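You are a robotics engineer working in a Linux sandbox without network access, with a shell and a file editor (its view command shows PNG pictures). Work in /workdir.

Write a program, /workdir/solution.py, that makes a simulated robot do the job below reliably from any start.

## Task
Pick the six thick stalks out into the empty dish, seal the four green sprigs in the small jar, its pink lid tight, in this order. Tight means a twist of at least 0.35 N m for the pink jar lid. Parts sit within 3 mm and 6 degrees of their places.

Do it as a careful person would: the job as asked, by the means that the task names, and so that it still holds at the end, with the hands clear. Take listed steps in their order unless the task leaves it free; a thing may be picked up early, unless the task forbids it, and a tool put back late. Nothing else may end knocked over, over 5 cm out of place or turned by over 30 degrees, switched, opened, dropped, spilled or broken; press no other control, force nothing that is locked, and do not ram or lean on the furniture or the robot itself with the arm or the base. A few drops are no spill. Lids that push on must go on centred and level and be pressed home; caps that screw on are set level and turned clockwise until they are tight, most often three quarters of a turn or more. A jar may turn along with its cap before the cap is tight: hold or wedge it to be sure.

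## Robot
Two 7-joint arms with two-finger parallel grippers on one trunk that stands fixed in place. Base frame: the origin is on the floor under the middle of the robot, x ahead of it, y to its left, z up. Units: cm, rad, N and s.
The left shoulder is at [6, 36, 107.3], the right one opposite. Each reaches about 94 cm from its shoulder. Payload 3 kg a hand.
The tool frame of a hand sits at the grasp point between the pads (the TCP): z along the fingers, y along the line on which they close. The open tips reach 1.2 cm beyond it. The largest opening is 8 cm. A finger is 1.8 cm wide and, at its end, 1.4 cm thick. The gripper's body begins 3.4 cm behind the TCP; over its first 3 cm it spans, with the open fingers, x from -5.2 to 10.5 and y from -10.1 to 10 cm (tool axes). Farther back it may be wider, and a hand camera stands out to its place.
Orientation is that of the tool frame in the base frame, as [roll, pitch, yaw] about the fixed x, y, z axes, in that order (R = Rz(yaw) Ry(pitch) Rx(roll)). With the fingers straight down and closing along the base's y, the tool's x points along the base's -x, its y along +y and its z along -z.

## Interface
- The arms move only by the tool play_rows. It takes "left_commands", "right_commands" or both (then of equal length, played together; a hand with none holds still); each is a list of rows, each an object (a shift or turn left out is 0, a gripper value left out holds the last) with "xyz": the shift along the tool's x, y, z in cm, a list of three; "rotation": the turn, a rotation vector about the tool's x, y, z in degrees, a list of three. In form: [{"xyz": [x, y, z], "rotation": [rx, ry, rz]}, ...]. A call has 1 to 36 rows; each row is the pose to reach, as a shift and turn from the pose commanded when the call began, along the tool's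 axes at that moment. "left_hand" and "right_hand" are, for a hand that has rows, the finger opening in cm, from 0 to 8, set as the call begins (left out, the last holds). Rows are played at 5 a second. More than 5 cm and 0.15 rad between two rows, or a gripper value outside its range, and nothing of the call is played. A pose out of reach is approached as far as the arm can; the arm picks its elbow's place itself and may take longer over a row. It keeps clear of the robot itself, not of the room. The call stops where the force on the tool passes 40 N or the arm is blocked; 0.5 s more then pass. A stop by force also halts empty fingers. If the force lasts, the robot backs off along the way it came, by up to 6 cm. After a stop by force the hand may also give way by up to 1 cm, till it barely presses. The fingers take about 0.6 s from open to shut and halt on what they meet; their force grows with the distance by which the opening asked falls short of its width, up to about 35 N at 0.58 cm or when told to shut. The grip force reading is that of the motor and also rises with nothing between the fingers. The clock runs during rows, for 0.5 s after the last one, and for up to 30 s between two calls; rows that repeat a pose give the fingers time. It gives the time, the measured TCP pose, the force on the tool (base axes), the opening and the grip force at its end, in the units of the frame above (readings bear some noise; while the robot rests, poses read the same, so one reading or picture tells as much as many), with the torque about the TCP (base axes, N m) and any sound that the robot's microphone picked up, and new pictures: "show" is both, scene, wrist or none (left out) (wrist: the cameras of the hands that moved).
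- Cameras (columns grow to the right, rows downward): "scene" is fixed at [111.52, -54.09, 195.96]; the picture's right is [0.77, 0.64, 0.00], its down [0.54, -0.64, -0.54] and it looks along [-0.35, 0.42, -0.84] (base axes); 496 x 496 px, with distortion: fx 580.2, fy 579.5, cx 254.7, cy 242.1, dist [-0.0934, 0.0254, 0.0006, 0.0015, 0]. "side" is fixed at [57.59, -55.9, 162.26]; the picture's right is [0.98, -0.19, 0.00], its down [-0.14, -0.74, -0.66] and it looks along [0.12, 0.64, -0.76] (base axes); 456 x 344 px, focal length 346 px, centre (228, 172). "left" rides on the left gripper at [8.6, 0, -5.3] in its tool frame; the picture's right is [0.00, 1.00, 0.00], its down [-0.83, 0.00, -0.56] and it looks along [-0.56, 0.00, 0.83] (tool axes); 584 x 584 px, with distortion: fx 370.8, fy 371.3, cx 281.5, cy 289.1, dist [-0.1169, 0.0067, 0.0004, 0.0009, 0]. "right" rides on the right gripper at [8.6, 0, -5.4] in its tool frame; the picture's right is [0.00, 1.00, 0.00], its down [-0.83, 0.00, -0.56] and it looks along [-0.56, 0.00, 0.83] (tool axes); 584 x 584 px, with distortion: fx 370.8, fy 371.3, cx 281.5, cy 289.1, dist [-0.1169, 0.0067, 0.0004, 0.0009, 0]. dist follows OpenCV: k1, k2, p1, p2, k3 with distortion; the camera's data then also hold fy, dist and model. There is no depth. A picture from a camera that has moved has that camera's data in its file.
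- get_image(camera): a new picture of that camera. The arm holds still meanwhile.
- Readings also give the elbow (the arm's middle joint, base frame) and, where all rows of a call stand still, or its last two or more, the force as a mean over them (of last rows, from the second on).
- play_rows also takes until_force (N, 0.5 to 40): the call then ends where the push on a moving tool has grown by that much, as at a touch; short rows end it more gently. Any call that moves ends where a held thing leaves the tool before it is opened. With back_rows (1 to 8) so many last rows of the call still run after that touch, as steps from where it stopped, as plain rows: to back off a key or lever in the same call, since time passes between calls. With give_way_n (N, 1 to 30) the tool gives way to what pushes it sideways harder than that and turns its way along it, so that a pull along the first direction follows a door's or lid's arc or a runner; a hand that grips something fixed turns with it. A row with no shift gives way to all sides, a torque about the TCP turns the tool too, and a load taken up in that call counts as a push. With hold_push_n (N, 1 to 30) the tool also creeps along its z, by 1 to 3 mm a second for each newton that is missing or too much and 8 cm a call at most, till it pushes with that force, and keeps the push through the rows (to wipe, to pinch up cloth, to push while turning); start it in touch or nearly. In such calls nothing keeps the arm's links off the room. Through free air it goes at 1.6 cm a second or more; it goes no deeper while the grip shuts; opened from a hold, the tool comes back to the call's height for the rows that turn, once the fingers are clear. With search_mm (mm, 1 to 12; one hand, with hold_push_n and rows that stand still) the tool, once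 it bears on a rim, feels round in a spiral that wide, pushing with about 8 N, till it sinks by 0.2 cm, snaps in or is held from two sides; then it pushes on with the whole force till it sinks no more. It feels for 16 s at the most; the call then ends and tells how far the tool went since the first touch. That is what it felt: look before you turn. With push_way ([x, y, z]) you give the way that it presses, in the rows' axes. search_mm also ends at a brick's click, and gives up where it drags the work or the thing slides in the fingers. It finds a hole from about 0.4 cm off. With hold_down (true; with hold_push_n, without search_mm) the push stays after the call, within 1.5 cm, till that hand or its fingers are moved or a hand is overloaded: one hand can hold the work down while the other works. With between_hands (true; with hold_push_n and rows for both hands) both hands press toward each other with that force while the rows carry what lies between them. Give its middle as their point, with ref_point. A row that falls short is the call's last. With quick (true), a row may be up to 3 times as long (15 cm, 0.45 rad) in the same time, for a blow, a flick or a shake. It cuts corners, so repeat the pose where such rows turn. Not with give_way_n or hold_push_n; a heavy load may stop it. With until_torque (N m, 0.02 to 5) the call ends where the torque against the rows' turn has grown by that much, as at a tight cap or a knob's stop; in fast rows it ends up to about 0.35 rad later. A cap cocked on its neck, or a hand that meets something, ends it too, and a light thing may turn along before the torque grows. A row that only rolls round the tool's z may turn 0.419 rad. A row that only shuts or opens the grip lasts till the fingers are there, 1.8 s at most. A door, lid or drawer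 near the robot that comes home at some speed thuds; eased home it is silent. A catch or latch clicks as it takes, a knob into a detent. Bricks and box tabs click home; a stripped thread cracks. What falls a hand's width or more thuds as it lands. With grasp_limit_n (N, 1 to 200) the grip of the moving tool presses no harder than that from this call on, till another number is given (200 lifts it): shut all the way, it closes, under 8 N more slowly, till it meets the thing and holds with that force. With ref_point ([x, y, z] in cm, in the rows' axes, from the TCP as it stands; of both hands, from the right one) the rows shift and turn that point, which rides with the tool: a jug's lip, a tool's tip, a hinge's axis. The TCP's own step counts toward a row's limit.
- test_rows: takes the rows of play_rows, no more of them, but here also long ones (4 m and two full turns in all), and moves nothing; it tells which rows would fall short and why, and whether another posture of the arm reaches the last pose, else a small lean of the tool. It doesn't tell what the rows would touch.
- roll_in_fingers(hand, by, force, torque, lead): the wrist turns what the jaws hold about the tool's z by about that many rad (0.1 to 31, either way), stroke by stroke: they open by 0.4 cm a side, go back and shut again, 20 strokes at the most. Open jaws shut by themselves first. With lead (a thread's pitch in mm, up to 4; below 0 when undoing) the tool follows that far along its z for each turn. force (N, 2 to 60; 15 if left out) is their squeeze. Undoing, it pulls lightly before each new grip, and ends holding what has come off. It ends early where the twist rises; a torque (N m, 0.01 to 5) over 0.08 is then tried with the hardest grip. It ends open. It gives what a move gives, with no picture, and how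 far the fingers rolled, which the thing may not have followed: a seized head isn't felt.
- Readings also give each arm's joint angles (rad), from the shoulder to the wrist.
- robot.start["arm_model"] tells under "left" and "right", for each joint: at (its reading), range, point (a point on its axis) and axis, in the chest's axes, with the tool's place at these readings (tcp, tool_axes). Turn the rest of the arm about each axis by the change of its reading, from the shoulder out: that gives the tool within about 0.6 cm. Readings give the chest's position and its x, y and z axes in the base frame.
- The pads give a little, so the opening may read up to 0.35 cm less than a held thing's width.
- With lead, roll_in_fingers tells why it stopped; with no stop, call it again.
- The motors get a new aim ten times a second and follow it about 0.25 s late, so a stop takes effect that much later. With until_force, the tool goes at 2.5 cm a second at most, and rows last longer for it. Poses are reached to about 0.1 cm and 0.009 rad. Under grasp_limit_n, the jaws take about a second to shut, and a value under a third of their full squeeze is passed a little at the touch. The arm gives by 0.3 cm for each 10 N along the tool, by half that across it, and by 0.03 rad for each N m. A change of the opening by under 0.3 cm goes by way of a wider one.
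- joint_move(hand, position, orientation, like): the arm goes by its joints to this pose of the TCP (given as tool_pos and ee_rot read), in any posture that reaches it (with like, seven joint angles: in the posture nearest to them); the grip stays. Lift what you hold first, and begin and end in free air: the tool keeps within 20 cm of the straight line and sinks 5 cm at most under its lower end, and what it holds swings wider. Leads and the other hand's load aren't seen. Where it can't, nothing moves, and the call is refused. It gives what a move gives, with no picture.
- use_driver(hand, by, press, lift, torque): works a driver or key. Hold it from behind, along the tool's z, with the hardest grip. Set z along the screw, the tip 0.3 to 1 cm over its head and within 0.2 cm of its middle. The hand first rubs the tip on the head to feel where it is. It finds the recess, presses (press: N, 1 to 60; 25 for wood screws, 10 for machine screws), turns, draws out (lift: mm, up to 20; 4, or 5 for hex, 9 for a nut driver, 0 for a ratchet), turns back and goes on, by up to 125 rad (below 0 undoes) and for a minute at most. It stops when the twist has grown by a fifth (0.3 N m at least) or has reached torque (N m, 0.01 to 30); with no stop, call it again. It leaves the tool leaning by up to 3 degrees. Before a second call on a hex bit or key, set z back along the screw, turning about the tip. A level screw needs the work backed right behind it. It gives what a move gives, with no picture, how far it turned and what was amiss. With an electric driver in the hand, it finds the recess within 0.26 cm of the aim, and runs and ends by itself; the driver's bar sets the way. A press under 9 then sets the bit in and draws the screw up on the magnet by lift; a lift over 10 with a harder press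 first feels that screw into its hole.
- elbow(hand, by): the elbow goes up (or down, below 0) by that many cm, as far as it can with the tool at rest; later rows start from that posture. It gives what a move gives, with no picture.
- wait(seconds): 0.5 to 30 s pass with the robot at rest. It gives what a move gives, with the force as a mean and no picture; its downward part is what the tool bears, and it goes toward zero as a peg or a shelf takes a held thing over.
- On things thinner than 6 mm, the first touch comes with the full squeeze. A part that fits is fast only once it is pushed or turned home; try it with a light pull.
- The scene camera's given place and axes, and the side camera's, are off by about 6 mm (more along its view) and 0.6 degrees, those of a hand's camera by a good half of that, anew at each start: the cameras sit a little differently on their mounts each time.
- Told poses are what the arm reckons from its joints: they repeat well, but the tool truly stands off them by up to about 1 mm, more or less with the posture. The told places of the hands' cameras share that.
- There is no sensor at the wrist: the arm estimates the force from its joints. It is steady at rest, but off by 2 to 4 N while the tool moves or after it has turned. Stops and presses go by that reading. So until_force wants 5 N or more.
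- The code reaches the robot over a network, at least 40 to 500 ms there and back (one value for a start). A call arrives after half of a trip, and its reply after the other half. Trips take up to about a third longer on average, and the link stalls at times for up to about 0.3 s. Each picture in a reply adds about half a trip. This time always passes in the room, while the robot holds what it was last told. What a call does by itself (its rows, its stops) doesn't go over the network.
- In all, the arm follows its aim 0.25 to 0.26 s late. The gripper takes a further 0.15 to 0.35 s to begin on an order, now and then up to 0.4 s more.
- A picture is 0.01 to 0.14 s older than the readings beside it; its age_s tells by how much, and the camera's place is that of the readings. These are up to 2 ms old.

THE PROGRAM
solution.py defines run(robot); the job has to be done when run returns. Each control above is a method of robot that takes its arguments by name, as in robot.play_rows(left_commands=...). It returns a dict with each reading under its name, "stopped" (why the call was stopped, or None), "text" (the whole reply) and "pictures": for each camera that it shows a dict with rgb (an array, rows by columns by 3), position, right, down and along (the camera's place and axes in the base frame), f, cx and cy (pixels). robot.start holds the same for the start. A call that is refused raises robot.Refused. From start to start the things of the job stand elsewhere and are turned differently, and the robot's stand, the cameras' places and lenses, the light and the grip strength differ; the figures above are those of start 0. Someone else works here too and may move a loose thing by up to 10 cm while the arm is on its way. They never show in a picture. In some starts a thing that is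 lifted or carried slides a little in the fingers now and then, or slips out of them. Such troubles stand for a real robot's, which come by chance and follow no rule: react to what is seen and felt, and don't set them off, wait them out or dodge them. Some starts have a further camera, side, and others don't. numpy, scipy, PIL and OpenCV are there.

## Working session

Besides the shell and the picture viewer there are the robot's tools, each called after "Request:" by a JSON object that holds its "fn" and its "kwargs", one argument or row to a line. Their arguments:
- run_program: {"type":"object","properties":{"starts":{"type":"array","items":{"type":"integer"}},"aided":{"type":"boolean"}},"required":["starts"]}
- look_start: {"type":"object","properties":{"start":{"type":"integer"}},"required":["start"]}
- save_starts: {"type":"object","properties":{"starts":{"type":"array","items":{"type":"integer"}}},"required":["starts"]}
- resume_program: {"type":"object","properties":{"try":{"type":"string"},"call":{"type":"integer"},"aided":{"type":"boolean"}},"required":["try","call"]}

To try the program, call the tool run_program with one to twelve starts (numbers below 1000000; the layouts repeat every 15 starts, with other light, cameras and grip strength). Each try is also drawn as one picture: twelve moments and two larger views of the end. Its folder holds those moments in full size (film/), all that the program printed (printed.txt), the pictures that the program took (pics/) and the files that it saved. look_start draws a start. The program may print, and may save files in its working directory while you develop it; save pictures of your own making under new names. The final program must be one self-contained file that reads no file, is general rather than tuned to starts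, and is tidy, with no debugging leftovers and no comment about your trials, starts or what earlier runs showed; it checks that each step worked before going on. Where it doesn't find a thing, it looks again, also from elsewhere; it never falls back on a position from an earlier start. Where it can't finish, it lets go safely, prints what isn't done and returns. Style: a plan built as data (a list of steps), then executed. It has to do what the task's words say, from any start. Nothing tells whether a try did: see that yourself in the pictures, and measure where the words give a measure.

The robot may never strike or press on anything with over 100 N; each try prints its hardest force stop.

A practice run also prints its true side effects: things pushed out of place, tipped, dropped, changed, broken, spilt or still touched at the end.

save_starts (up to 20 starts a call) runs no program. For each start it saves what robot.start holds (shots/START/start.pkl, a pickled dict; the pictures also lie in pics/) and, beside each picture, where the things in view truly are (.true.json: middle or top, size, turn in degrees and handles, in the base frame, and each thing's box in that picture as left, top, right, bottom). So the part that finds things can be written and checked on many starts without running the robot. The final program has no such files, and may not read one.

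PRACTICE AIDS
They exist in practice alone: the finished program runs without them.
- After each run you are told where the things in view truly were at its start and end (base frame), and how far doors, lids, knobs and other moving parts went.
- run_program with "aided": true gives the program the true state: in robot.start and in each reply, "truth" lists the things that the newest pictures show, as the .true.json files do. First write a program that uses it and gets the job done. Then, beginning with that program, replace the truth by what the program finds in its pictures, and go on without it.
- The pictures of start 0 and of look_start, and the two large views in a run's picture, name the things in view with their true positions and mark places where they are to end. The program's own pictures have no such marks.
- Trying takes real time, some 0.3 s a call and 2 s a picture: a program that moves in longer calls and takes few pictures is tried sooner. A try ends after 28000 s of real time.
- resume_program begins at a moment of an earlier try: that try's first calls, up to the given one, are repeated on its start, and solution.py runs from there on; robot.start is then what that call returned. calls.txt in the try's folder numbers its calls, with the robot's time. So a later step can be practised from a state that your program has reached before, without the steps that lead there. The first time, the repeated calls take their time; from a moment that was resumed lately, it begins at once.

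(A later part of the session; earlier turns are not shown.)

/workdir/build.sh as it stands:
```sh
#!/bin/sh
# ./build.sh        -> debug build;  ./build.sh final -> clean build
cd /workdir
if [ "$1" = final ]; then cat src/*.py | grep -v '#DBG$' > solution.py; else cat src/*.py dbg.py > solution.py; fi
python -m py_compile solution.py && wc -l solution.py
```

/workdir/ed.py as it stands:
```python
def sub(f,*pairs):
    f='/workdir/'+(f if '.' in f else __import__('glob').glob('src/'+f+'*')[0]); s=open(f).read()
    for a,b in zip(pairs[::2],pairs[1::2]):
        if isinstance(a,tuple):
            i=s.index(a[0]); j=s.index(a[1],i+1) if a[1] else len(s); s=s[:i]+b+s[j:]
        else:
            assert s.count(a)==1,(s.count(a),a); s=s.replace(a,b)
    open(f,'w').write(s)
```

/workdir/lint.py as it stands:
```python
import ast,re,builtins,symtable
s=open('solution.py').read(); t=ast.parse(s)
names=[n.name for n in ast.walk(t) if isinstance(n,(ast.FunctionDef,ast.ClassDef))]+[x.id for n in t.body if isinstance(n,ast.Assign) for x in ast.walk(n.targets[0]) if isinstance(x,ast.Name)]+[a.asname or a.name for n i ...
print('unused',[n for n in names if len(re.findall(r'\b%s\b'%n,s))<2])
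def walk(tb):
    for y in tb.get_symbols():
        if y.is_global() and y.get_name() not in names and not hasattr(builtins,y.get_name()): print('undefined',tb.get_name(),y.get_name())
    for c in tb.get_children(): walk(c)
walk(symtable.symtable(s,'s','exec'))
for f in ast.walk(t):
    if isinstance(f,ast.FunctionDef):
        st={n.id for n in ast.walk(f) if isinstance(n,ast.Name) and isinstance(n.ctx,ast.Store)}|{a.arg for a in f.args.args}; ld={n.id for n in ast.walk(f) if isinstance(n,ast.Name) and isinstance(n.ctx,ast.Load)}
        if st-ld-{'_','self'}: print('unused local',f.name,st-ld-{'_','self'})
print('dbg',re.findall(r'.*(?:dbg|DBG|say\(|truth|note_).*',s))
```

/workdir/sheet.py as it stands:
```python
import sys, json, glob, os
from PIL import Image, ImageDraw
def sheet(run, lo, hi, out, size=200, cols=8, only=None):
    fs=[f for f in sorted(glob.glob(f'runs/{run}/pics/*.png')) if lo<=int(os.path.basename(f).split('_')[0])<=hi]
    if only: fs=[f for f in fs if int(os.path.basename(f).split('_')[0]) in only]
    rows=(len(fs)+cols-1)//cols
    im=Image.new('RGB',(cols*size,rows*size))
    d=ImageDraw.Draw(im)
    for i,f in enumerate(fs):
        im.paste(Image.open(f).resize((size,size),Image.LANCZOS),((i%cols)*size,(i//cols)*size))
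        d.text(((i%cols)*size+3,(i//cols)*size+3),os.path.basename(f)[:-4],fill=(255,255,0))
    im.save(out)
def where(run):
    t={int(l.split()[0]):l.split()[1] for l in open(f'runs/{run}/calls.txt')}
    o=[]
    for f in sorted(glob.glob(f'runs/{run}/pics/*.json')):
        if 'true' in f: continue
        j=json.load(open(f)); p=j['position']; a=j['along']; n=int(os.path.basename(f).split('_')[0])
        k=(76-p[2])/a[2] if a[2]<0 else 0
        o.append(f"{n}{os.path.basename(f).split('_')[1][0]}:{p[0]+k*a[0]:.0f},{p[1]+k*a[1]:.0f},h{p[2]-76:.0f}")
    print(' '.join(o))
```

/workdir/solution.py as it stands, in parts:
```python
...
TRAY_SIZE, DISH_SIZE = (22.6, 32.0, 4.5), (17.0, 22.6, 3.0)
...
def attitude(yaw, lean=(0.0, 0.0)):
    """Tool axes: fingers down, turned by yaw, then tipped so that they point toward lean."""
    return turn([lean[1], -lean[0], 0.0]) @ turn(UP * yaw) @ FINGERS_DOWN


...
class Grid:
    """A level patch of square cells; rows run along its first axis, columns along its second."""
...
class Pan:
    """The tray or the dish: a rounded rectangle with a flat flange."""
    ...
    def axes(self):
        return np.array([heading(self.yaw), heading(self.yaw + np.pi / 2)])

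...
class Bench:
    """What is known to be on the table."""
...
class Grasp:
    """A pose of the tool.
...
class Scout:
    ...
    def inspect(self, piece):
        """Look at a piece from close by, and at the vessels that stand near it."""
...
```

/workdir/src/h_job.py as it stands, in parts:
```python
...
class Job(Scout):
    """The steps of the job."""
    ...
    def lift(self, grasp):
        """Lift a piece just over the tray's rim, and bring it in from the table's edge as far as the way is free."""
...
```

View /workdir/v.png

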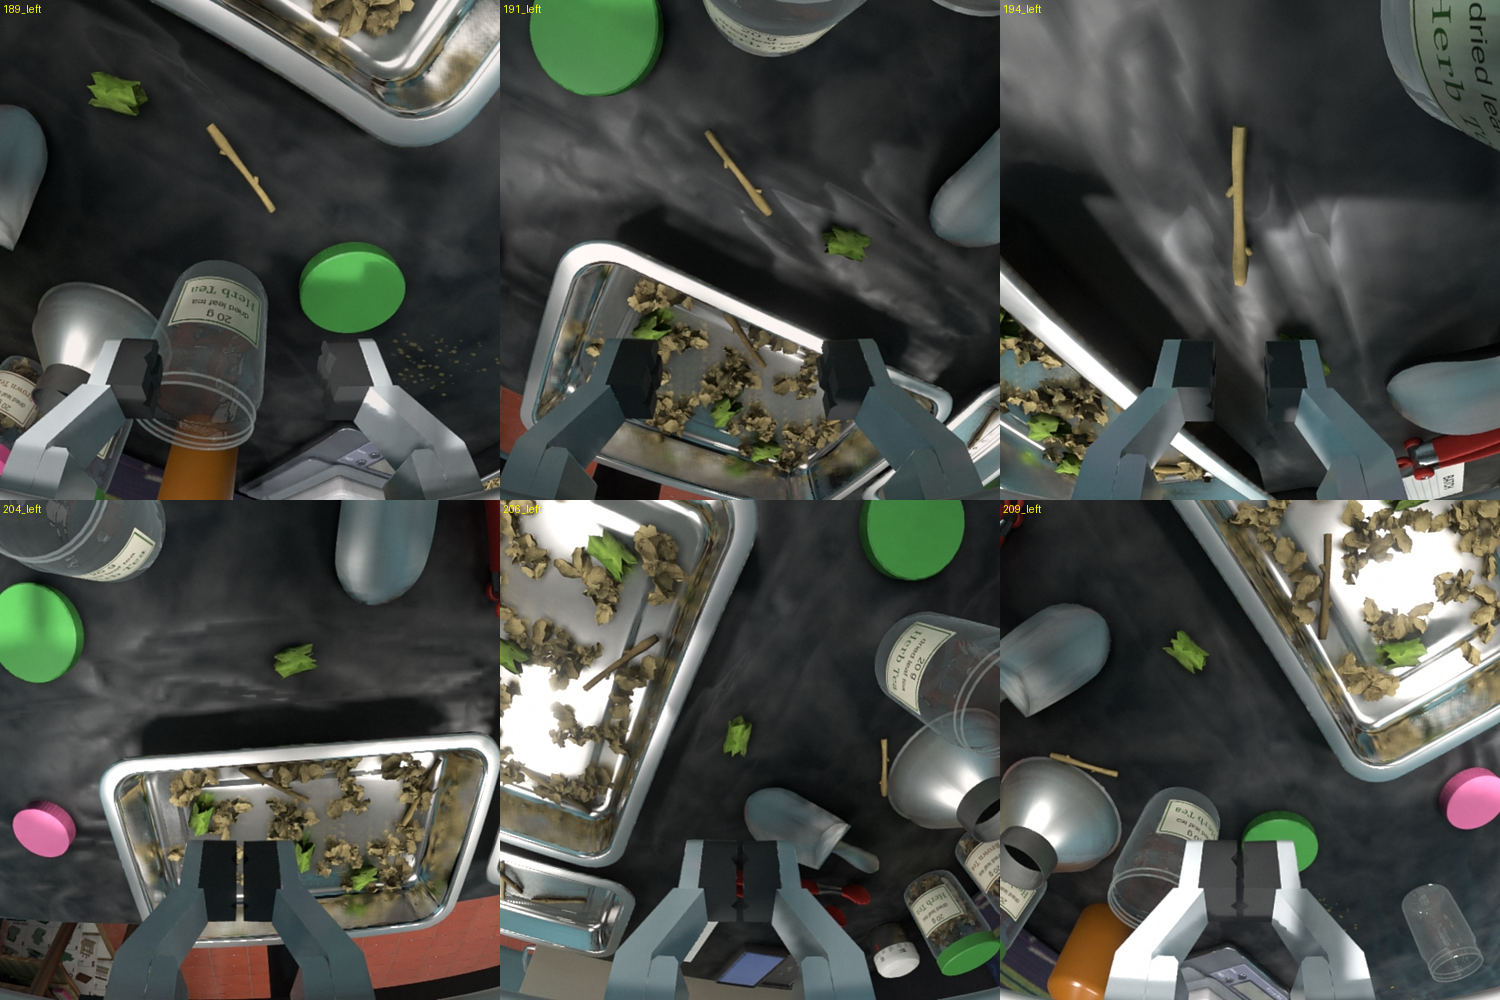

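```bash
cd /workdir && python - <<'EOF'
from ed import sub
sub('h',
'''        """Lift a piece just over the tray's rim, and bring it in from the table's edge as far as the way is free."""
        tray, arm = self.bench.tray, grasp.arm
        inward = max((tray.centre - arm.place[:2]) @ tray.axes[0] - 4, 0) * tray.axes[0]
''','''        """Lift a piece just over the tray's rim, and bring it in from the table's edge or from the things behind."""
        tray, arm = self.bench.tray, grasp.arm
        off_middle = (tray.centre - arm.place[:2]) @ tray.axes[0]
        inward = (off_middle - np.clip(off_middle, -4, 4)) * tray.axes[0]
''')
EOF
grep -n "def lift" -A14 src/h_job.py; ./build.sh final; python lint.py | grep -v "undefined top"; awk 'length>120' solution.py | wc -l
cat > t42.py <<'EOF'
import numpy as np, time
from solution import *
class A:
    width=0.56
    def __init__(s,p,ax): s.place=np.array(p,float); s.axes=ax
    def strain(s,w,a): return np.zeros(len(w))
    def follow(s,w,step): print([np.round(p,1) for p,_ in w])
import inspect; print(inspect.signature(Pan))
tray=Pan(np.array([67.5,6.]),0.,TRAY_SIZE,76.); dish=Pan(np.array([69.,-22.]),np.pi/2,DISH_SIZE,76.)
g=Grid(tray.centre,(26,56),0.4)
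class J: pass
j=J(); j.bench=Bench(tray,dish,np.array([66.,30.]),np.array([60.,40.]),(g,np.zeros(g.shape)))
load=np.linspace((-3.5,0,0.9),(3.5,0,0.9),7)
for p,ax in [((54,7,77.2),attitude(1.5)),((82,7,77.2),attitude(1.5,(0.3,0))),((56,30,77.2),attitude(0.)),((56,36,77.2),attitude(0.)),((56,36,77.2),attitude(0.,(0,0.3))),((80,30,77.2),attitude(1.5)),((67,5,77.5),attitude(0))]:
    t=time.time(); a=A(p,ax); Job.lift(j,Grasp(a,a.place,ax,2,0,load))
print(time.time()-t)
EOF
python t42.py
```

```text
284:    def lift(self, grasp):
285-        """Lift a piece just over the tray's rim, and bring it in from the table's edge or from the things behind."""
286-        tray, arm = self.bench.tray, grasp.arm
287-        off_middle = (tray.centre - arm.place[:2]) @ tray.axes[0]
288-        inward = (off_middle - np.clip(off_middle, -4, 4)) * tray.axes[0]
289-        way = arm.place + np.linspace(5 * UP, at_height(inward, 5.5), 25)
290-        axes = np.broadcast_to(arm.axes, (len(way), 3, 3))
291-        cost = Obstacles(self.bench, way.mean(0), half=22).cost(way, axes, arm.width, carried(grasp.load, way, axes))
292-        free = np.cumprod((cost < 0.5) & (arm.strain(way, axes) < np.inf)).sum()
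293-        say("  inward", norm(inward), free) #DBG
294-        arm.follow([(way[0], arm.axes), (way[max(free - 1, 0)], arm.axes)], step=1.25)
295-
296-    def lay(self, grasp, pan, crowding):
297-        """Put the held piece down in a pan. Returns the points along it, or None if the arm does not reach."""
298-        pose = plan_laying(self.bench, pan, grasp, crowding)
1938 solution.py
unused []
dbg []
0
(centre: numpy.ndarray, yaw: float, size: tuple, table: float) -> None
[array([54. ,  7. , 82.2]), array([63.5,  7. , 82.7])]
[array([82. ,  7. , 82.2]), array([71.5,  7. , 82.7])]
[array([56. , 30. , 82.2]), array([58.5, 30. , 82.4])]
[array([56. , 36. , 82.2]), array([62.6, 36. , 82.6])]
[array([56. , 36. , 82.2]), array([59.4, 36. , 82.4])]
[array([80. , 30. , 82.2]), array([72.9, 30. , 82.6])]
[array([67. ,  5. , 82.5]), array([67.,  5., 83.])]
0.05268073081970215
```

```bash
cd /workdir && python - <<'EOF'
from ed import sub
sub('h','arm.follow([(way[0], arm.axes), (way[max(free - 1, 0)], arm.axes)], step=1.25)','arm.follow([(way[0], arm.axes)] * 3 + [(way[max(free - 1, 0)], arm.axes)], step=1.25)')
EOF
./build.sh final; python lint.py | grep -v "undefined top"; python t42.py | sed -n 2,3p; cp solution.py final_042.py; rm -rf src_042; cp -r src src_042; diff final_040.py solution.py
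```

```text
1938 solution.py
unused []
dbg []
[array([54. ,  7. , 82.2]), array([54. ,  7. , 82.2]), array([54. ,  7. , 82.2]), array([63.5,  7. , 82.7])]
[array([82. ,  7. , 82.2]), array([82. ,  7. , 82.2]), array([82. ,  7. , 82.2]), array([71.5,  7. , 82.7])]
1598c1598
<         arm.move(arm.place + UP * 5, step=1)
---
>         self.lift(grasp)
1600a1601,1611
>     def lift(self, grasp):
>         """Lift a piece just over the tray's rim, and bring it in from the table's edge or from the things behind."""
>         tray, arm = self.bench.tray, grasp.arm
>         off_middle = (tray.centre - arm.place[:2]) @ tray.axes[0]
>         inward = (off_middle - np.clip(off_middle, -4, 4)) * tray.axes[0]
>         way = arm.place + np.linspace(5 * UP, at_height(inward, 5.5), 25)
>         axes = np.broadcast_to(arm.axes, (len(way), 3, 3))
>         cost = Obstacles(self.bench, way.mean(0), half=22).cost(way, axes, arm.width, carried(grasp.load, way, axes))
>         free = np.cumprod((cost < 0.5) & (arm.strain(way, axes) < np.inf)).sum()
>         arm.follow([(way[0], arm.axes)] * 3 + [(way[max(free - 1, 0)], arm.axes)], step=1.25)
> 
1682a1694
>             print(f"Looking again for a {piece.kind}: {why}.")
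1854a1867
>                 print(f"The lid holds against a twist of {felt[-1]:.2f} N m.")
```

Request:
{"fn": "run_program", "kwargs": {
  "starts": [195,196,197,198,199,200,201,202,203,204],
  "aided": false
}}

```text
start 195: the program ran to its end; ended at 1373 s after 521 calls; force stops 0; side effects: none; picture: runs/042_start195/film.png
truly, at the start (base frame, cm): empty steel dish middle [75.3, -23.3, 77.5], turned -89.0 degrees; thick stalk middle [74.1, 11.9, 76.6], turned 74.0 degrees; thick stalk middle [78.0, -12.1, 76.3], turned 4.0 degrees; thick stalk middle [76.3, 1.7, 76.6], turned -40.0 degrees; thick stalk middle [67.3, -1.8, 76.6], turned -82.0 degrees; thick stalk middle [59.1, 4.4, 76.3], turned 91.0 degrees; thick stalk middle [67.5, 13.2, 76.6], turned -54.0 degrees; sample jar middle [78.9, 33.7, 80.4], turned 0.0 degrees; green sprig middle [74.6, 26.0, 76.9], turned 98.0 degrees; green sprig middle [69.2, 40.3, 76.9], turned 121.0 degrees; green sprig middle [84.8, -9.1, 76.9], turned 97.0 degrees; green sprig middle [60.6, -12.0, 76.9], turned -14.0 degrees; pink jar lid middle [64.7, 29.5, 76.8], turned -74.0 degrees; picking tray middle [72.5, 6.0, 78.2], turned 0.0 degrees; small screw lid middle [91.0, 26.0, 76.7], turned -90.0 degrees
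truly, at the end (base frame, cm): empty steel dish middle [75.4, -24.5, 77.5], turned -90.0 degrees; thick stalk middle [79.7, -24.5, 76.6], turned 91.0 degrees; thick stalk middle [73.2, -24.4, 76.6], turned 90.0 degrees; thick stalk middle [82.7, -24.4, 76.6], turned -89.0 degrees; thick stalk middle [77.5, -24.3, 76.6], turned -90.0 degrees; thick stalk middle [71.1, -24.5, 76.6], turned 90.0 degrees; thick stalk middle [75.4, -24.4, 76.6], turned -90.0 degrees; sample jar middle [79.4, 33.6, 80.4], turned -13.0 degrees; green sprig middle [78.8, 35.0, 77.4], turned 24.0 degrees; green sprig middle [79.0, 33.8, 78.9], turned 47.0 degrees; green sprig middle [80.0, 32.3, 79.7], turned 26.0 degrees; green sprig middle [79.6, 32.2, 77.3], turned 1.0 degrees; pink jar lid middle [79.4, 33.6, 84.3], turned -85.0 degrees; teapot lid middle [86.0, -58.3, 101.4], turned -80.0 degrees; teapot middle [86.0, -58.0, 95.7], turned -80.0 degrees; teacup middle [81.0, -78.0, 94.1], turned -110.0 degrees
truly, parts that move: scale tare button slides from 0 (shut) to 2 (open) mm: -0 at the start, -0 to -0 on the way, -0 at the end; syrup pump slides from 0 (shut) to 13 (open) mm: -0 at the start, -0 to -0 on the way, -0 at the end
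The lid holds against a twist of 0.68 N m.
Done.

start 196: the program ran to its end; ended at 1434 s after 523 calls; force stops 0; side effects: none; picture: runs/042_start196/film.png
truly, at the start (base frame, cm): empty steel dish middle [66.7, -24.1, 77.5], turned -104.0 degrees; thick stalk middle [63.9, -0.2, 76.6], turned 159.0 degrees; thick stalk middle [54.6, 3.2, 76.3], turned -101.0 degrees; thick stalk middle [73.4, 15.1, 76.6], turned -108.0 degrees; thick stalk middle [69.5, -11.2, 76.3], turned -177.0 degrees; thick stalk middle [81.3, 35.8, 76.3], turned 138.0 degrees; thick stalk middle [74.4, 26.4, 76.3], turned -169.0 degrees; sample jar middle [72.7, 32.8, 80.4], turned 94.0 degrees; green sprig middle [62.5, 40.4, 76.9], turned 93.0 degrees; green sprig middle [82.3, 16.5, 76.9], turned -46.0 degrees; green sprig middle [56.8, 24.0, 76.9], turned -26.0 degrees; green sprig middle [67.5, 39.8, 76.9], turned 27.0 degrees; pink jar lid middle [64.1, 30.8, 76.8], turned -92.0 degrees; batch card middle [88.5, -25.0, 76.1], turned -87.0 degrees; picking tray middle [67.5, 6.0, 78.2], turned 0.0 degrees; teapot middle [81.0, -58.0, 95.7], turned -80.0 degrees
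truly, at the end (base frame, cm): empty steel dish middle [66.7, -24.1, 77.5], turned -104.0 degrees; thick stalk middle [69.0, -24.5, 76.6], turned 76.0 degrees; thick stalk middle [66.8, -23.9, 76.6], turned -103.0 degrees; thick stalk middle [70.9, -25.1, 76.6], turned -104.0 degrees; thick stalk middle [62.5, -22.8, 76.6], turned -103.0 degrees; thick stalk middle [60.7, -21.5, 76.6], turned 76.0 degrees; thick stalk middle [64.2, -23.5, 76.6], turned 75.0 degrees; sample jar middle [72.7, 32.7, 80.4], turned 85.0 degrees; green sprig middle [71.3, 33.0, 79.2], turned 83.0 degrees; green sprig middle [73.7, 32.4, 79.4], turned -170.0 degrees; green sprig middle [72.1, 32.7, 77.4], turned 96.0 degrees; green sprig middle [74.1, 32.9, 77.4], turned -82.0 degrees; pink jar lid middle [72.7, 32.7, 84.3], turned -113.0 degrees; teapot lid middle [81.1, -58.3, 101.4], turned -80.0 degrees; teapot middle [81.0, -58.0, 95.7], turned -80.0 degrees; teacup middle [76.0, -78.0, 94.1], turned -110.0 degrees
truly, parts that move: kettle switch turns from 0 (shut) to 14 (open) degrees: 0 at the start, 0 to 0 on the way, 0 at the end; scale tare button slides from 0 (shut) to 2 (open) mm: -0 at the start, -0 to -0 on the way, -0 at the end
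Looking again for a stalk: the load slipped out of the fingers.
The lid holds against a twist of 0.67 N m.
Done.

start 197: the program ran to its end; ended at 1192 s after 513 calls; force stops 0; side effects: none; picture: runs/042_start197/film.png
truly, at the start (base frame, cm): empty steel dish middle [72.4, 21.7, 77.5], turned -42.0 degrees; thick stalk middle [59.8, 41.0, 76.6], turned -65.0 degrees; thick stalk middle [51.0, 26.1, 76.3], turned 139.0 degrees; thick stalk middle [70.1, 36.7, 76.3], turned -128.0 degrees; thick stalk middle [42.8, 44.1, 76.6], turned -46.0 degrees; thick stalk middle [41.0, 71.2, 76.3], turned 145.0 degrees; thick stalk middle [33.3, 44.0, 76.3], turned 136.0 degrees; sample jar middle [39.8, 63.8, 80.4], turned -50.0 degrees; green sprig middle [32.9, 71.1, 76.9], turned -38.0 degrees; green sprig middle [39.5, 51.3, 77.2], turned -167.0 degrees; green sprig middle [43.2, 33.7, 76.9], turned 24.0 degrees; green sprig middle [52.7, 55.5, 77.2], turned 131.0 degrees; pink jar lid middle [31.0, 57.1, 76.8], turned -50.0 degrees; picking tray middle [51.5, 46.2, 78.2], turned 45.0 degrees
truly, at the end (base frame, cm): empty steel dish middle [72.4, 21.7, 77.5], turned -42.0 degrees; thick stalk middle [69.6, 18.4, 76.6], turned -41.0 degrees; thick stalk middle [71.0, 20.1, 76.6], turned 138.0 degrees; thick stalk middle [75.5, 25.2, 76.6], turned -42.0 degrees; thick stalk middle [76.9, 26.5, 76.6], turned -42.0 degrees; thick stalk middle [73.9, 23.4, 76.6], turned 137.0 degrees; thick stalk middle [72.5, 21.8, 76.6], turned 138.0 degrees; sample jar middle [37.0, 62.9, 80.4], turned -58.0 degrees; green sprig middle [35.9, 62.4, 78.8], turned 163.0 degrees; green sprig middle [37.0, 64.0, 77.4], turned 34.0 degrees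; green sprig middle [37.5, 61.5, 77.3], turned 24.0 degrees; green sprig middle [38.3, 63.1, 79.1], turned -152.0 degrees; pink jar lid middle [37.0, 62.9, 84.3], turned -69.0 degrees; ikat cloth middle [56.1, 121.2, 109.9], its own corners [[14.1, 163.8, 77.0], [100.3, 76.9, 76.8], [101.5, 76.2, 142.2], [5.8, 171.8, 142.2]], 3% lying open; scale tare button middle [48.4, 95.9, 77.7], slid to -0.0 (shut 0.0, open 0.2); scale power button middle [50.0, 97.5, 77.7], slid to -0.0 (shut 0.0, open 0.2)
truly, parts that move: syrup pump slides from 0 (shut) to 13 (open) mm: -0 at the start, -0 to -0 on the way, -0 at the end; scale tare button slides from 0 (shut) to 2 (open) mm: -0 at the start, -0 to -0 on the way, -0 at the end; scale power button slides from 0 (shut) to 2 (open) mm: -0 at the start, -0 to -0 on the way, -0 at the end
The lid holds against a twist of 0.63 N m.
Done.

start 198: the program ran to its end; ended at 1474 s after 603 calls; force stops 0; side effects: none; picture: runs/042_start198/film.png
truly, at the start (base frame, cm): empty steel dish middle [62.0, -18.4, 77.5], turned 2.0 degrees; thick stalk middle [74.6, 11.6, 76.6], turned 108.0 degrees; thick stalk middle [73.2, 20.4, 76.6], turned 113.0 degrees; thick stalk middle [64.5, 0.4, 76.6], turned 167.0 degrees; thick stalk middle [54.5, 5.3, 76.3], turned -87.0 degrees; thick stalk middle [55.0, 43.9, 76.3], turned 37.0 degrees; thick stalk middle [63.5, 11.1, 76.6], turned -126.0 degrees; sample jar middle [76.4, 37.4, 80.4], turned -4.0 degrees; green sprig middle [82.9, 21.3, 76.9], turned -131.0 degrees; green sprig middle [61.3, 47.4, 76.9], turned 130.0 degrees; green sprig middle [69.3, 31.0, 76.9], turned -68.0 degrees; green sprig middle [53.6, 15.2, 76.9], turned -110.0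 degrees; pink jar lid middle [62.7, 34.7, 76.8], turned -89.0 degrees; picking tray middle [67.5, 11.0, 78.2], turned 0.0 degrees
truly, at the end (base frame, cm): empty steel dish middle [62.0, -18.4, 77.5], turned 2.0 degrees; thick stalk middle [61.8, -11.6, 76.6], turned -175.0 degrees; thick stalk middle [62.0, -24.1, 76.6], turned 3.0 degrees; thick stalk middle [61.9, -15.7, 76.6], turned 0.0 degrees; thick stalk middle [61.9, -21.1, 76.6], turned -178.0 degrees; thick stalk middle [61.8, -13.9, 76.6], turned 1.0 degrees; thick stalk middle [61.9, -18.3, 76.6], turned -179.0 degrees; sample jar middle [76.4, 37.4, 80.4], turned -15.0 degrees; green sprig middle [77.1, 36.2, 79.1], turned -152.0 degrees; green sprig middle [75.4, 36.4, 77.4], turned 140.0 degrees; green sprig middle [75.7, 38.5, 77.9], turned -68.0 degrees; green sprig middle [77.7, 37.9, 77.3], turned -88.0 degrees; pink jar lid middle [76.4, 37.4, 84.3], turned -101.0 degrees; teapot lid middle [81.1, -53.3, 101.4], turned -80.0 degrees; teapot middle [81.0, -53.0, 95.7], turned -80.0 degrees; teacup middle [76.0, -73.0, 94.1], turned -110.0 degrees
truly, parts that move: scale tare button slides from 0 (shut) to 2 (open) mm: -0 at the start, -0 to -0 on the way, -0 at the end
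The lid holds against a twist of 0.66 N m.
Done.

start 199: the program ran to its end; ended at 1677 s after 668 calls; force stops 0; side effects: none; picture: runs/042_start199/film.png
truly, at the start (base frame, cm): empty steel dish middle [68.8, -22.2, 77.5], turned -101.0 degrees; thick stalk middle [54.3, 5.5, 76.3], turned 75.0 degrees; thick stalk middle [69.7, 6.1, 76.6], turned -80.0 degrees; thick stalk middle [73.3, -3.4, 76.6], turned -81.0 degrees; thick stalk middle [68.8, 15.6, 76.6], turned -97.0 degrees; thick stalk middle [76.0, 37.3, 76.3], turned -17.0 degrees; thick stalk middle [56.5, 26.1, 76.3], turned 75.0 degrees; sample jar middle [73.4, 30.4, 80.4], turned -77.0 degrees; green sprig middle [74.7, 13.4, 77.2], turned 67.0 degrees; green sprig middle [82.1, 6.4, 76.9], turned 169.0 degrees; green sprig middle [82.7, 15.1, 76.9], turned -53.0 degrees; green sprig middle [65.6, -2.9, 77.2], turned 95.0 degrees; pink jar lid middle [65.1, 28.5, 76.8], turned -77.0 degrees; picking tray middle [67.5, 6.0, 78.2], turned 0.0 degrees
truly, at the end (base frame, cm): empty steel dish middle [69.1, -22.2, 77.5], turned -101.0 degrees; thick stalk middle [64.6, -21.2, 76.6], turned 83.0 degrees; thick stalk middle [70.9, -22.4, 76.6], turned -100.0 degrees; thick stalk middle [74.1, -23.1, 76.6], turned -103.0 degrees; thick stalk middle [69.4, -22.3, 76.6], turned -101.0 degrees; thick stalk middle [67.0, -22.0, 76.6], turned -104.0 degrees; thick stalk middle [64.0, 26.4, 77.9], turned 70.0 degrees; sample jar middle [62.2, 40.4, 80.4], turned -71.0 degrees; green sprig middle [75.3, 13.3, 77.2], turned 62.0 degrees; green sprig middle [82.1, 6.4, 76.9], turned 169.0 degrees; green sprig middle [82.7, 15.1, 76.9], turned -53.0 degrees; green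 sprig middle [66.0, -2.9, 77.2], turned 91.0 degrees; pink jar lid middle [65.1, 28.5, 76.8], turned -77.0 degrees; picking tray middle [67.8, 6.0, 78.2], turned 1.0 degrees; tea scoop middle [94.5, 0.0, 77.7], turned -8.0 degrees; tongs middle [96.6, -8.4, 77.5], turned 2.0 degrees
Looking again for a stalk: the load slipped out of the fingers.
Looking again for a stalk: stopped in row 3 (right hand): the held thing left the tool; the commanded pose is now the measured one.
Looking again for a stalk: the load slipped out of the fingers.
Looking again for a stalk: the arm fell short.
Looking again for a stalk: no stalk lies there.
Looking again for a stalk: no stalk lies there.
Looking again for a stalk: the fingers did not close on a stalk alone.
Looking again for a stalk: no stalk lies there.
Looking again for a stalk: no stalk lies there.
Looking again for a stalk: the fingers did not close on a stalk alone.
Looking again for a stalk: no stalk lies there.
Looking again for a stalk: no stalk lies there.
Looking again for a stalk: no stalk lies there.
Looking again for a stalk: no stalk lies there.
Could not pick the six stalks into the dish: only 5 of the 6 stalks are in place.
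Not done: pick the six stalks into the dish; take stray leaves back to the tray; look into the empty jar; put the four sprigs into the jar; slide the tray and the dish back; set the lid on the jar; run the lid down its thread; tighten the lid; check the closed jar; take the hands away.

start 200: the program ran to its end; ended at 1099 s after 456 calls; force stops 0; side effects: none; picture: runs/042_start200/film.png
truly, at the start (base frame, cm): empty steel dish middle [69.0, -22.3, 77.5], turned 97.0 degrees; thick stalk middle [79.4, 28.3, 76.3], turned -100.0 degrees; thick stalk middle [65.1, 26.2, 76.3], turned -161.0 degrees; thick stalk middle [71.0, -3.0, 76.6], turned 40.0 degrees; thick stalk middle [62.6, 0.9, 76.6], turned -107.0 degrees; thick stalk middle [70.5, 3.2, 76.6], turned 18.0 degrees; thick stalk middle [54.6, 12.8, 76.3], turned -107.0 degrees; sample jar middle [81.6, 37.7, 80.4], turned -6.0 degrees; green sprig middle [71.9, 26.4, 76.9], turned -142.0 degrees; green sprig middle [83.9, 13.1, 76.9], turned 171.0 degrees; green sprig middle [58.2, 26.7, 76.9], turned 69.0 degrees; green sprig middle [82.8, 1.7, 76.9], turned 94.0 degrees; pink jar lid middle [64.2, 33.9, 76.8], turned -97.0 degrees; batch card middle [88.5, -25.0, 76.1], turned -87.0 degrees; teapot middle [81.0, -58.0, 95.7], turned -80.0 degrees; teapot lid middle [81.0, -58.3, 101.4], turned -80.0 degrees
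truly, at the end (base frame, cm): empty steel dish middle [69.1, -22.3, 77.5], turned 97.0 degrees; thick stalk middle [68.9, -20.2, 76.6], turned 74.0 degrees; thick stalk middle [63.6, -20.9, 76.6], turned 52.0 degrees; thick stalk middle [73.6, -21.7, 76.6], turned 97.0 degrees; thick stalk middle [75.6, -21.4, 76.6], turned -84.0 degrees; thick stalk middle [71.4, -23.0, 76.6], turned 96.0 degrees; thick stalk middle [64.7, -21.6, 76.6], turned -129.0 degrees; sample jar middle [82.4, 36.8, 80.4], turned 73.0 degrees; green sprig middle [83.8, 37.2, 77.4], turned 104.0 degrees; green sprig middle [82.2, 35.6, 77.9], turned 47.0 degrees; green sprig middle [81.4, 37.9, 77.4], turned -127.0 degrees; green sprig middle [81.0, 36.9, 79.3], turned -110.0 degrees; pink jar lid middle [82.4, 36.8, 84.3], turned -13.0 degrees; teapot lid middle [81.0, -58.3, 101.4], turned -80.0 degrees; teapot middle [81.0, -58.0, 95.7], turned -80.0 degrees; teacup middle [76.0, -78.0, 94.1], turned -110.0 degrees
truly, parts that move: kettle switch turns from 0 (shut) to 14 (open) degrees: 0 at the start, 0 to 0 on the way, 0 at the end; scale tare button slides from 0 (shut) to 2 (open) mm: -0 at the start, -0 to -0 on the way, -0 at the end
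Looking again for a sprig: no sprig lies there.
Could not run the lid down its thread: the lid is not yet near its seat.
The lid holds against a twist of 0.79 N m.
Done.

start 201: the program ran to its end; ended at 1461 s after 570 calls; force stops 0; side effects: none; picture: runs/042_start201/film.png
truly, at the start (base frame, cm): empty steel dish middle [69.5, -22.3, 77.5], turned -79.0 degrees; thick stalk middle [62.1, 16.8, 76.6], turned -33.0 degrees; thick stalk middle [69.6, -0.8, 76.6], turned 1.0 degrees; thick stalk middle [83.3, 11.7, 76.3], turned 53.0 degrees; thick stalk middle [72.4, -4.6, 76.6], turned 163.0 degrees; thick stalk middle [78.4, 30.3, 76.3], turned -116.0 degrees; thick stalk middle [57.0, 24.8, 76.3], turned -161.0 degrees; sample jar middle [74.7, 41.0, 80.4], turned 95.0 degrees; green sprig middle [53.8, 5.5, 76.9], turned 106.0 degrees; green sprig middle [61.0, 39.1, 76.9], turned -126.0 degrees; green sprig middle [53.7, 13.2, 76.9], turned 102.0 degrees; green sprig middle [81.4, 2.6, 76.9], turned 96.0 degrees; pink jar lid middle [63.0, 30.9, 76.8], turned -87.0 degrees; picking tray middle [67.5, 6.0, 78.2], turned 0.0 degrees; batch card middle [88.5, -25.0, 76.1], turned -87.0 degrees; teapot middle [81.0, -58.0, 95.7], turned -80.0 degrees
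truly, at the end (base frame, cm): empty steel dish middle [69.5, -22.3, 77.5], turned -79.0 degrees; thick stalk middle [75.6, -21.1, 76.6], turned 101.0 degrees; thick stalk middle [74.0, -21.1, 76.6], turned 99.0 degrees; thick stalk middle [69.5, -20.3, 76.6], turned -35.0 degrees; thick stalk middle [65.8, -25.4, 76.6], turned -34.0 degrees; thick stalk middle [67.4, -21.4, 76.6], turned 146.0 degrees; thick stalk middle [65.0, -22.1, 76.6], turned 146.0 degrees; sample jar middle [74.7, 40.0, 80.4], turned 84.0 degrees; green sprig middle [74.8, 38.7, 77.9], turned -83.0 degrees; green sprig middle [74.9, 40.9, 79.2], turned 179.0 degrees; green sprig middle [75.9, 40.7, 77.3], turned 104.0 degrees; green sprig middle [73.3, 40.4, 77.4], turned 85.0 degrees; pink jar lid middle [74.7, 40.0, 84.3], turned -99.0 degrees; teapot lid middle [81.1, -58.3, 101.4], turned -80.0 degrees; teapot middle [81.0, -58.0, 95.7], turned -80.0 degrees; teacup middle [76.0, -78.0, 94.1], turned -110.0 degrees
truly, parts that move: scale tare button slides from 0 (shut) to 2 (open) mm: -0 at the start, -0 to -0 on the way, -0 at the end
Looking again for a stalk: the load slipped out of the fingers.
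The lid holds against a twist of 1.16 N m.
Done.

start 202: the program ran to its end; ended at 1844 s after 700 calls; force stops 0; side effects: none; picture: runs/042_start202/film.png
truly, at the start (base frame, cm): empty steel dish middle [69.0, -26.7, 77.5], turned -91.0 degrees; thick stalk middle [63.4, -2.7, 76.6], turned -98.0 degrees; thick stalk middle [75.7, -14.8, 76.3], turned -161.0 degrees; thick stalk middle [81.9, 16.9, 76.3], turned 149.0 degrees; thick stalk middle [82.8, 1.1, 76.3], turned -72.0 degrees; thick stalk middle [66.3, 41.2, 76.3], turned -61.0 degrees; thick stalk middle [60.3, 3.0, 76.6], turned 97.0 degrees; sample jar middle [74.6, 29.7, 80.4], turned 154.0 degrees; green sprig middle [59.0, 31.0, 76.9], turned -115.0 degrees; green sprig middle [55.0, 9.3, 76.9], turned -100.0 degrees; green sprig middle [58.3, 23.7, 76.9], turned 14.0 degrees; green sprig middle [70.2, 6.7, 77.2], turned -16.0 degrees; pink jar lid middle [66.3, 27.6, 76.8], turned -83.0 degrees; picking tray middle [67.5, 6.0, 78.2], turned 0.0 degrees; teapot lid middle [81.0, -58.3, 101.4], turned -80.0 degrees; teapot middle [81.0, -58.0, 95.7], turned -80.0 degrees
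truly, at the end (base frame, cm): empty steel dish middle [69.0, -26.7, 77.5], turned -91.0 degrees; thick stalk middle [73.4, -26.5, 76.6], turned -92.0 degrees; thick stalk middle [66.9, -26.7, 76.6], turned -89.0 degrees; thick stalk middle [62.1, -26.4, 76.6], turned 84.0 degrees; thick stalk middle [64.1, -25.6, 76.6], turned -94.0 degrees; thick stalk middle [65.0, -25.7, 76.6], turned -98.0 degrees; thick stalk middle [69.2, -26.5, 76.6], turned 89.0 degrees; sample jar middle [74.7, 29.6, 80.4], turned 141.0 degrees; green sprig middle [73.3, 30.2, 77.8], turned -114.0 degrees; green sprig middle [75.5, 30.8, 77.4], turned -36.0 degrees; green sprig middle [75.2, 30.7, 79.5], turned 8.0 degrees; pink jar lid middle [74.7, 29.6, 84.3], turned -94.0 degrees; teapot lid middle [81.0, -58.3, 101.4], turned -80.0 degrees; teapot middle [81.0, -58.0, 95.7], turned -80.0 degrees; teacup middle [76.0, -78.0, 94.1], turned -110.0 degrees; kettle switch middle [100.3, -60.8, 94.8], turned to 0.0 degrees (shut 0.0, open 14.0)
truly, parts that move: scale tare button slides from 0 (shut) to 2 (open) mm: -0 at the start, -0 to -0 on the way, -0 at the end; kettle switch turns from 0 (shut) to 14 (open) degrees: 0 at the start, 0 to 0 on the way, 0 at the end
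Looking again for a stalk: the fingers did not close on a stalk alone.
Looking again for a sprig: the fingers did not close on a sprig alone.
Looking again for a sprig: the fingers did not close on a sprig alone.
Looking again for a sprig: the fingers did not close on a sprig alone.
Looking again for a sprig: the fingers did not close on a sprig alone.
Looking again for a sprig: the fingers did not close on a sprig alone.
The lid holds against a twist of 0.59 N m.
Done.

start 203: the program ran to its end; ended at 1409 s after 569 calls; force stops 0; side effects: none; picture: runs/042_start203/film.png
truly, at the start (base frame, cm): empty steel dish middle [65.3, -24.3, 77.5], turned -90.0 degrees; thick stalk middle [80.3, -5.4, 76.3], turned -102.0 degrees; thick stalk middle [65.7, 4.2, 76.6], turned -34.0 degrees; thick stalk middle [74.9, 1.8, 76.6], turned 96.0 degrees; thick stalk middle [61.9, -2.4, 76.6], turned -81.0 degrees; thick stalk middle [61.6, 12.0, 76.6], turned 41.0 degrees; thick stalk middle [67.8, -2.8, 76.6], turned 108.0 degrees; sample jar middle [62.8, 44.1, 80.4], turned -142.0 degrees; green sprig middle [77.2, 27.0, 76.9], turned 143.0 degrees; green sprig middle [71.1, 41.5, 76.9], turned 30.0 degrees; green sprig middle [67.2, 26.5, 76.9], turned -118.0 degrees; green sprig middle [57.0, 25.4, 76.9], turned -54.0 degrees; pink jar lid middle [65.2, 34.8, 76.8], turned -78.0 degrees; picking tray middle [66.9, 5.4, 78.2], turned 1.0 degrees
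truly, at the end (base frame, cm): empty steel dish middle [65.3, -24.3, 77.5], turned -90.0 degrees; thick stalk middle [67.5, -24.4, 76.6], turned -90.0 degrees; thick stalk middle [63.3, -24.3, 76.6], turned -89.0 degrees; thick stalk middle [58.4, -23.0, 76.6], turned 91.0 degrees; thick stalk middle [65.3, -24.4, 76.6], turned 90.0 degrees; thick stalk middle [69.8, -24.3, 76.6], turned 90.0 degrees; thick stalk middle [60.9, -24.2, 76.6], turned 92.0 degrees; sample jar middle [63.1, 44.1, 80.4], turned -151.0 degrees; green sprig middle [62.3, 42.8, 78.8], turned 144.0 degrees; green sprig middle [62.9, 44.3, 80.0], turned -14.0 degrees; green sprig middle [64.1, 45.3, 77.9], turned 165.0 degrees; green sprig middle [62.9, 43.8, 77.3], turned -39.0 degrees; pink jar lid middle [63.1, 44.1, 84.3], turned -87.0 degrees; teapot lid middle [81.0, -58.3, 101.4], turned -80.0 degrees; teapot middle [81.0, -58.0, 95.7], turned -80.0 degrees; teacup middle [76.0, -78.0, 94.1], turned -110.0 degrees
Looking again for a stalk: the fingers did not close on a stalk alone.
Looking again for a stalk: the load slipped out of the fingers.
Looking again for a stalk: no stalk lies there.
Looking again for a stalk: no stalk lies there.
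Looking again for a stalk: no stalk lies there.
The lid holds against a twist of 0.91 N m.
Done.

start 204: the program ran to its end; ended at 1454 s after 527 calls; force stops 0; side effects: none; picture: runs/042_start204/film.png
truly, at the start (base frame, cm): empty steel dish middle [69.7, -23.9, 77.5], turned -89.0 degrees; thick stalk middle [82.4, -4.8, 76.3], turned 64.0 degrees; thick stalk middle [62.2, 2.0, 76.6], turned 169.0 degrees; thick stalk middle [73.7, -0.9, 76.6], turned 84.0 degrees; thick stalk middle [53.9, -5.3, 76.3], turned -90.0 degrees; thick stalk middle [71.9, 14.3, 76.6], turned -52.0 degrees; thick stalk middle [63.5, -12.7, 76.3], turned 179.0 degrees; sample jar middle [66.3, 28.9, 80.4], turned 1.0 degrees; green sprig middle [56.7, 25.5, 76.9], turned -178.0 degrees; green sprig middle [76.7, 34.6, 76.9], turned 49.0 degrees; green sprig middle [53.6, 9.0, 76.9], turned 83.0 degrees; green sprig middle [82.1, 6.9, 76.9], turned -55.0 degrees; pink jar lid middle [58.5, 34.7, 76.8], turned -109.0 degrees; picking tray middle [67.5, 6.0, 78.2], turned 0.0 degrees
truly, at the end (base frame, cm): empty steel dish middle [69.7, -25.1, 77.5], turned -89.0 degrees; thick stalk middle [69.7, -25.0, 76.6], turned 91.0 degrees; thick stalk middle [74.1, -25.1, 76.6], turned 91.0 degrees; thick stalk middle [72.0, -25.1, 76.6], turned 91.0 degrees; thick stalk middle [64.9, -25.1, 76.6], turned -89.0 degrees; thick stalk middle [63.1, -24.3, 76.6], turned -97.0 degrees; thick stalk middle [67.5, -25.1, 76.6], turned -89.0 degrees; sample jar middle [66.9, 29.6, 80.4], turned -12.0 degrees; green sprig middle [65.9, 30.6, 78.4], turned -142.0 degrees; green sprig middle [66.7, 28.1, 78.3], turned -12.0 degrees; green sprig middle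 [67.5, 30.3, 77.3], turned 65.0 degrees; green sprig middle [65.9, 28.9, 80.0], turned -32.0 degrees; pink jar lid middle [66.9, 29.6, 84.3], turned -122.0 degrees; teapot lid middle [81.0, -58.3, 101.4], turned -80.0 degrees; teapot middle [81.0, -58.0, 95.7], turned -80.0 degrees; teacup middle [76.0, -78.0, 94.1], turned -110.0 degrees
Looking again for a sprig: no sprig lies there.
The lid holds against a twist of 1.23 N m.
Done.
```

```bash
cd /workdir; python -c "
from sheet import *
where('042_start199')" | cut -c480-2600; echo; python -c "
from sheet import *
where('042_start202')" | tail -c 2300
```

```text
h28 109l:81,35,h23 111l:61,29,h21 113l:52,23,h21 117l:57,28,h11 126l:51,26,h25 131l:60,21,h25 133l:59,31,h25 135l:74,14,h39 141l:82,30,h23 143l:80,41,h21 146l:73,34,h21 148l:67,24,h23 158l:62,41,h12 161l:69,34,h23 164l:69,35,h23 166l:79,41,h21 168l:73,34,h21 172l:77,37,h11 180l:78,-26,h25 186l:68,-30,h26 188l:64,16,h21 191l:71,11,h21 193l:72,20,h21 197r:69,16,h10 205r:79,3,h19 207r:79,9,h19 210r:76,-22,h28 216r:70,-16,h28 218r:69,-4,h20 221r:75,2,h20 223r:77,-7,h21 226r:74,-3,h11 235r:68,-4,h25 237r:75,2,h25 239r:77,-7,h25 243l:73,10,h21 245l:72,1,h21 247l:65,7,h21 252r:71,3,h11 264r:78,-8,h25 267r:76,2,h25 269r:68,-5,h25 272l:72,4,h21 274l:62,1,h21 279r:68,3,h11 286r:74,5,h26 289r:62,7,h26 296l:73,3,h21 298l:63,0,h21 303r:68,2,h11 310r:80,3,h19 312r:79,9,h19 314r:76,-22,h28 321r:70,-16,h28 323r:70,-4,h21 325r:76,2,h20 327r:78,-7,h21 330r:74,-3,h12 338r:79,3,h19 340r:79,9,h19 342r:76,-22,h28 348r:70,-16,h28 350r:65,-21,h29 352r:63,1,h29 354r:96,-3,h27 357r:64,3,h20 359r:74,-6,h33 361r:74,-24,h33 363r:63,-3,h21 365r:68,-36,h32 367r:69,-36,h32 370l:65,16,h29 372l:65,38,h29 374l:97,39,h28 376l:97,24,h28 378l:98,8,h28 381l:67,9,h21 383l:74,33,h33 385l:74,15,h33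 387l:62,13,h21 389l:66,58,h32 391l:71,49,h32 394l:70,7,h21 396l:77,2,h20 398l:79,11,h21 401l:79,11,h25 403l:78,1,h25 405l:70,7,h25 407l:55,11,h21 409l:62,6,h21 411l:63,15,h21 414l:64,15,h25 416l:62,5,h25 418l:54,12,h25 421l:59,8,h39 427r:75,-25,h28 432r:63,-27,h29 434r:63,-5,h29 436r:95,-11,h28 439r:65,2,h20 441r:72,-4,h33 443r:72,-23,h33 445r:60,-3,h21 447r:65,-43,h32 449r:69,-35,h32 452l:61,9,h29 454l:62,31,h29 456l:94,30,h28 458l:93,16,h28 460l:93,1,h27 462l:62,7,h21 464l:71,35,h33 466l:72,17,h33 468l:60,13,h22 471l:65,51,h32 473l:66,50,h32 476r:72,-24,h28 483l:73,11,h39 488l:64,14,h21 490l:62,5,h21 492l:56,11,h21 496r:61,11,h12 505l:64,14,h25 507l:63,5,h25 509l:55,11,h25 512r:66,-7,h21 514r:64,1,h21 516r:58,-5,h21 519r:57,-5,h25 521r:64,2,h25 523r:66,-7,h25 527l:66,12,h21 529l:64,3,h21 531l:57,9,h21 534l:57,9,h25 536l:64,3,h25 538l:66,12,h25 540l:68,18,h29 542l:67,40,h29 544l:99,41,h27 546l:100,26,h27 548l:101,11,h27 550l:70,-4

-1,h21 173l:84,-1,h8 181l:86,6,h24 183l:85,-5,h23 186l:77,2,h26 188l:66,31,h23 190l:78,14,h21 192l:87,20,h20 195l:81,18,h11 203l:79,-33,h23 210l:70,-36,h25 212l:63,-3,h39 218l:64,7,h21 220l:62,-2,h21 222l:56,4,h21 233l:68,4,h21 235l:58,1,h21 239r:63,4,h12 247r:79,3,h19 249r:80,9,h19 251r:76,-27,h28 258r:69,-20,h28 261l:89,2,h19 263l:78,-1,h21 269l:89,2,h19 271l:78,-1,h21 274l:85,-1,h8 282l:77,-35,h23 288l:70,-36,h25 292r:71,-31,h22 294r:72,-23,h23 296r:64,-26,h22 299l:69,11,h39 306r:67,-6,h21 308r:65,2,h21 310r:59,-4,h21 313r:64,-4,h11 321r:62,7,h26 323r:74,5,h26 330l:69,8,h21 332l:59,4,h21 337r:62,5,h12 344r:80,3,h19 346r:80,9,h19 348r:76,-27,h28 355r:69,-20,h28 357r:64,-26,h23 359r:72,-22,h22 361r:71,-31,h23 364l:82,34,h23 367r:73,-2,h20 369r:63,1,h21 374l:68,-1,h13 381l:80,3,h19 383l:80,9,h19 385l:83,30,h23 390l:83,30,h23 392l:83,30,h23 394l:83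,30,h23 396l:63,26,h21 398l:54,21,h21 404l:75,21,h23 406l:54,21,h21 408l:63,26,h21 411l:58,24,h13 418l:83,32,h23 424l:83,32,h23 426l:83,32,h23 428l:83,32,h23 430l:63,34,h21 432l:55,28,h21 435l:59,31,h13 442l:71,22,h23 447l:70,22,h23 449l:71,22,h23 451l:63,-6,h39 457l:66,4,h21 459l:75,8,h21 462l:72,6,h13 469l:65,7,h25 471l:73,1,h25 473l:74,11,h25 475l:74,10,h21 478l:72,1,h21 480l:65,7,h21 483l:70,6,h13 490l:65,7,h25 492l:72,1,h25 494l:74,11,h25 496l:75,10,h21 498l:74,1,h21 500l:67,7,h21 503l:72,6,h13 511l:66,7,h25 513l:74,1,h25 515l:75,10,h25 517l:74,10,h21 519l:72,1,h21 521l:65,7,h21 527l:72,8,h21 529l:70,-0,h21 531l:64,6,h21 535l:69,5,h13 542l:65,7,h25 544l:72,1,h25 546l:74,11,h25 548l:73,8,h21 550l:72,-1,h21 552l:65,5,h21 555l:70,4,h13 562l:65,6,h25 564l:72,-1,h25 567l:74,9,h25 569l:73,8,h21 571l:71,-0,h21 573l:64,6,h21 576l:70,4,h13 583l:80,3,h19 585l:79,9,h19 587l:73,8,h26 589l:62,4,h26 595l:71,2,h21 598l:61,-1,h21 601l:66,0,h13 608l:80,2,h19 610l:79,9,h19 612l:83,30,h23 617l:83,30,h23 619l:83,30,h23 621l:76,35,h25 623l:78,25,h25 625l:69,29,h25 628r:75,-29,h28 631l:76,11,h39 633l:81,35,h25 636l:68,24,h25 638l:67,28,h24 640l:79,24,h23 642l:77,37,h23 644l:70,31,h21 646l:62,25,h21 648l:67,24,h23 657l:77,36,h12 660l:84,29,h23 662l:71,34,h23 664l:83,31,h23 666l:79,43,h24 672l:78,31,h20 677l:78,34,h15 685l:71,30,h29 687l:84,42,h29 696l:77,36,h14 704l:72,30,h29 706l:84,42,h29 748l:75,29,h14 753l:81,35,h29 755l:68,24,h29
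```

```bash
cd /workdir && python -c "
from sheet import *
sheet('042_start199',111,133,'v.png',size=400,cols=3)
sheet('042_start202',0,900,'v2.png',size=584,cols=3,only=[612,617,642])"
```

```text
(no output)
```

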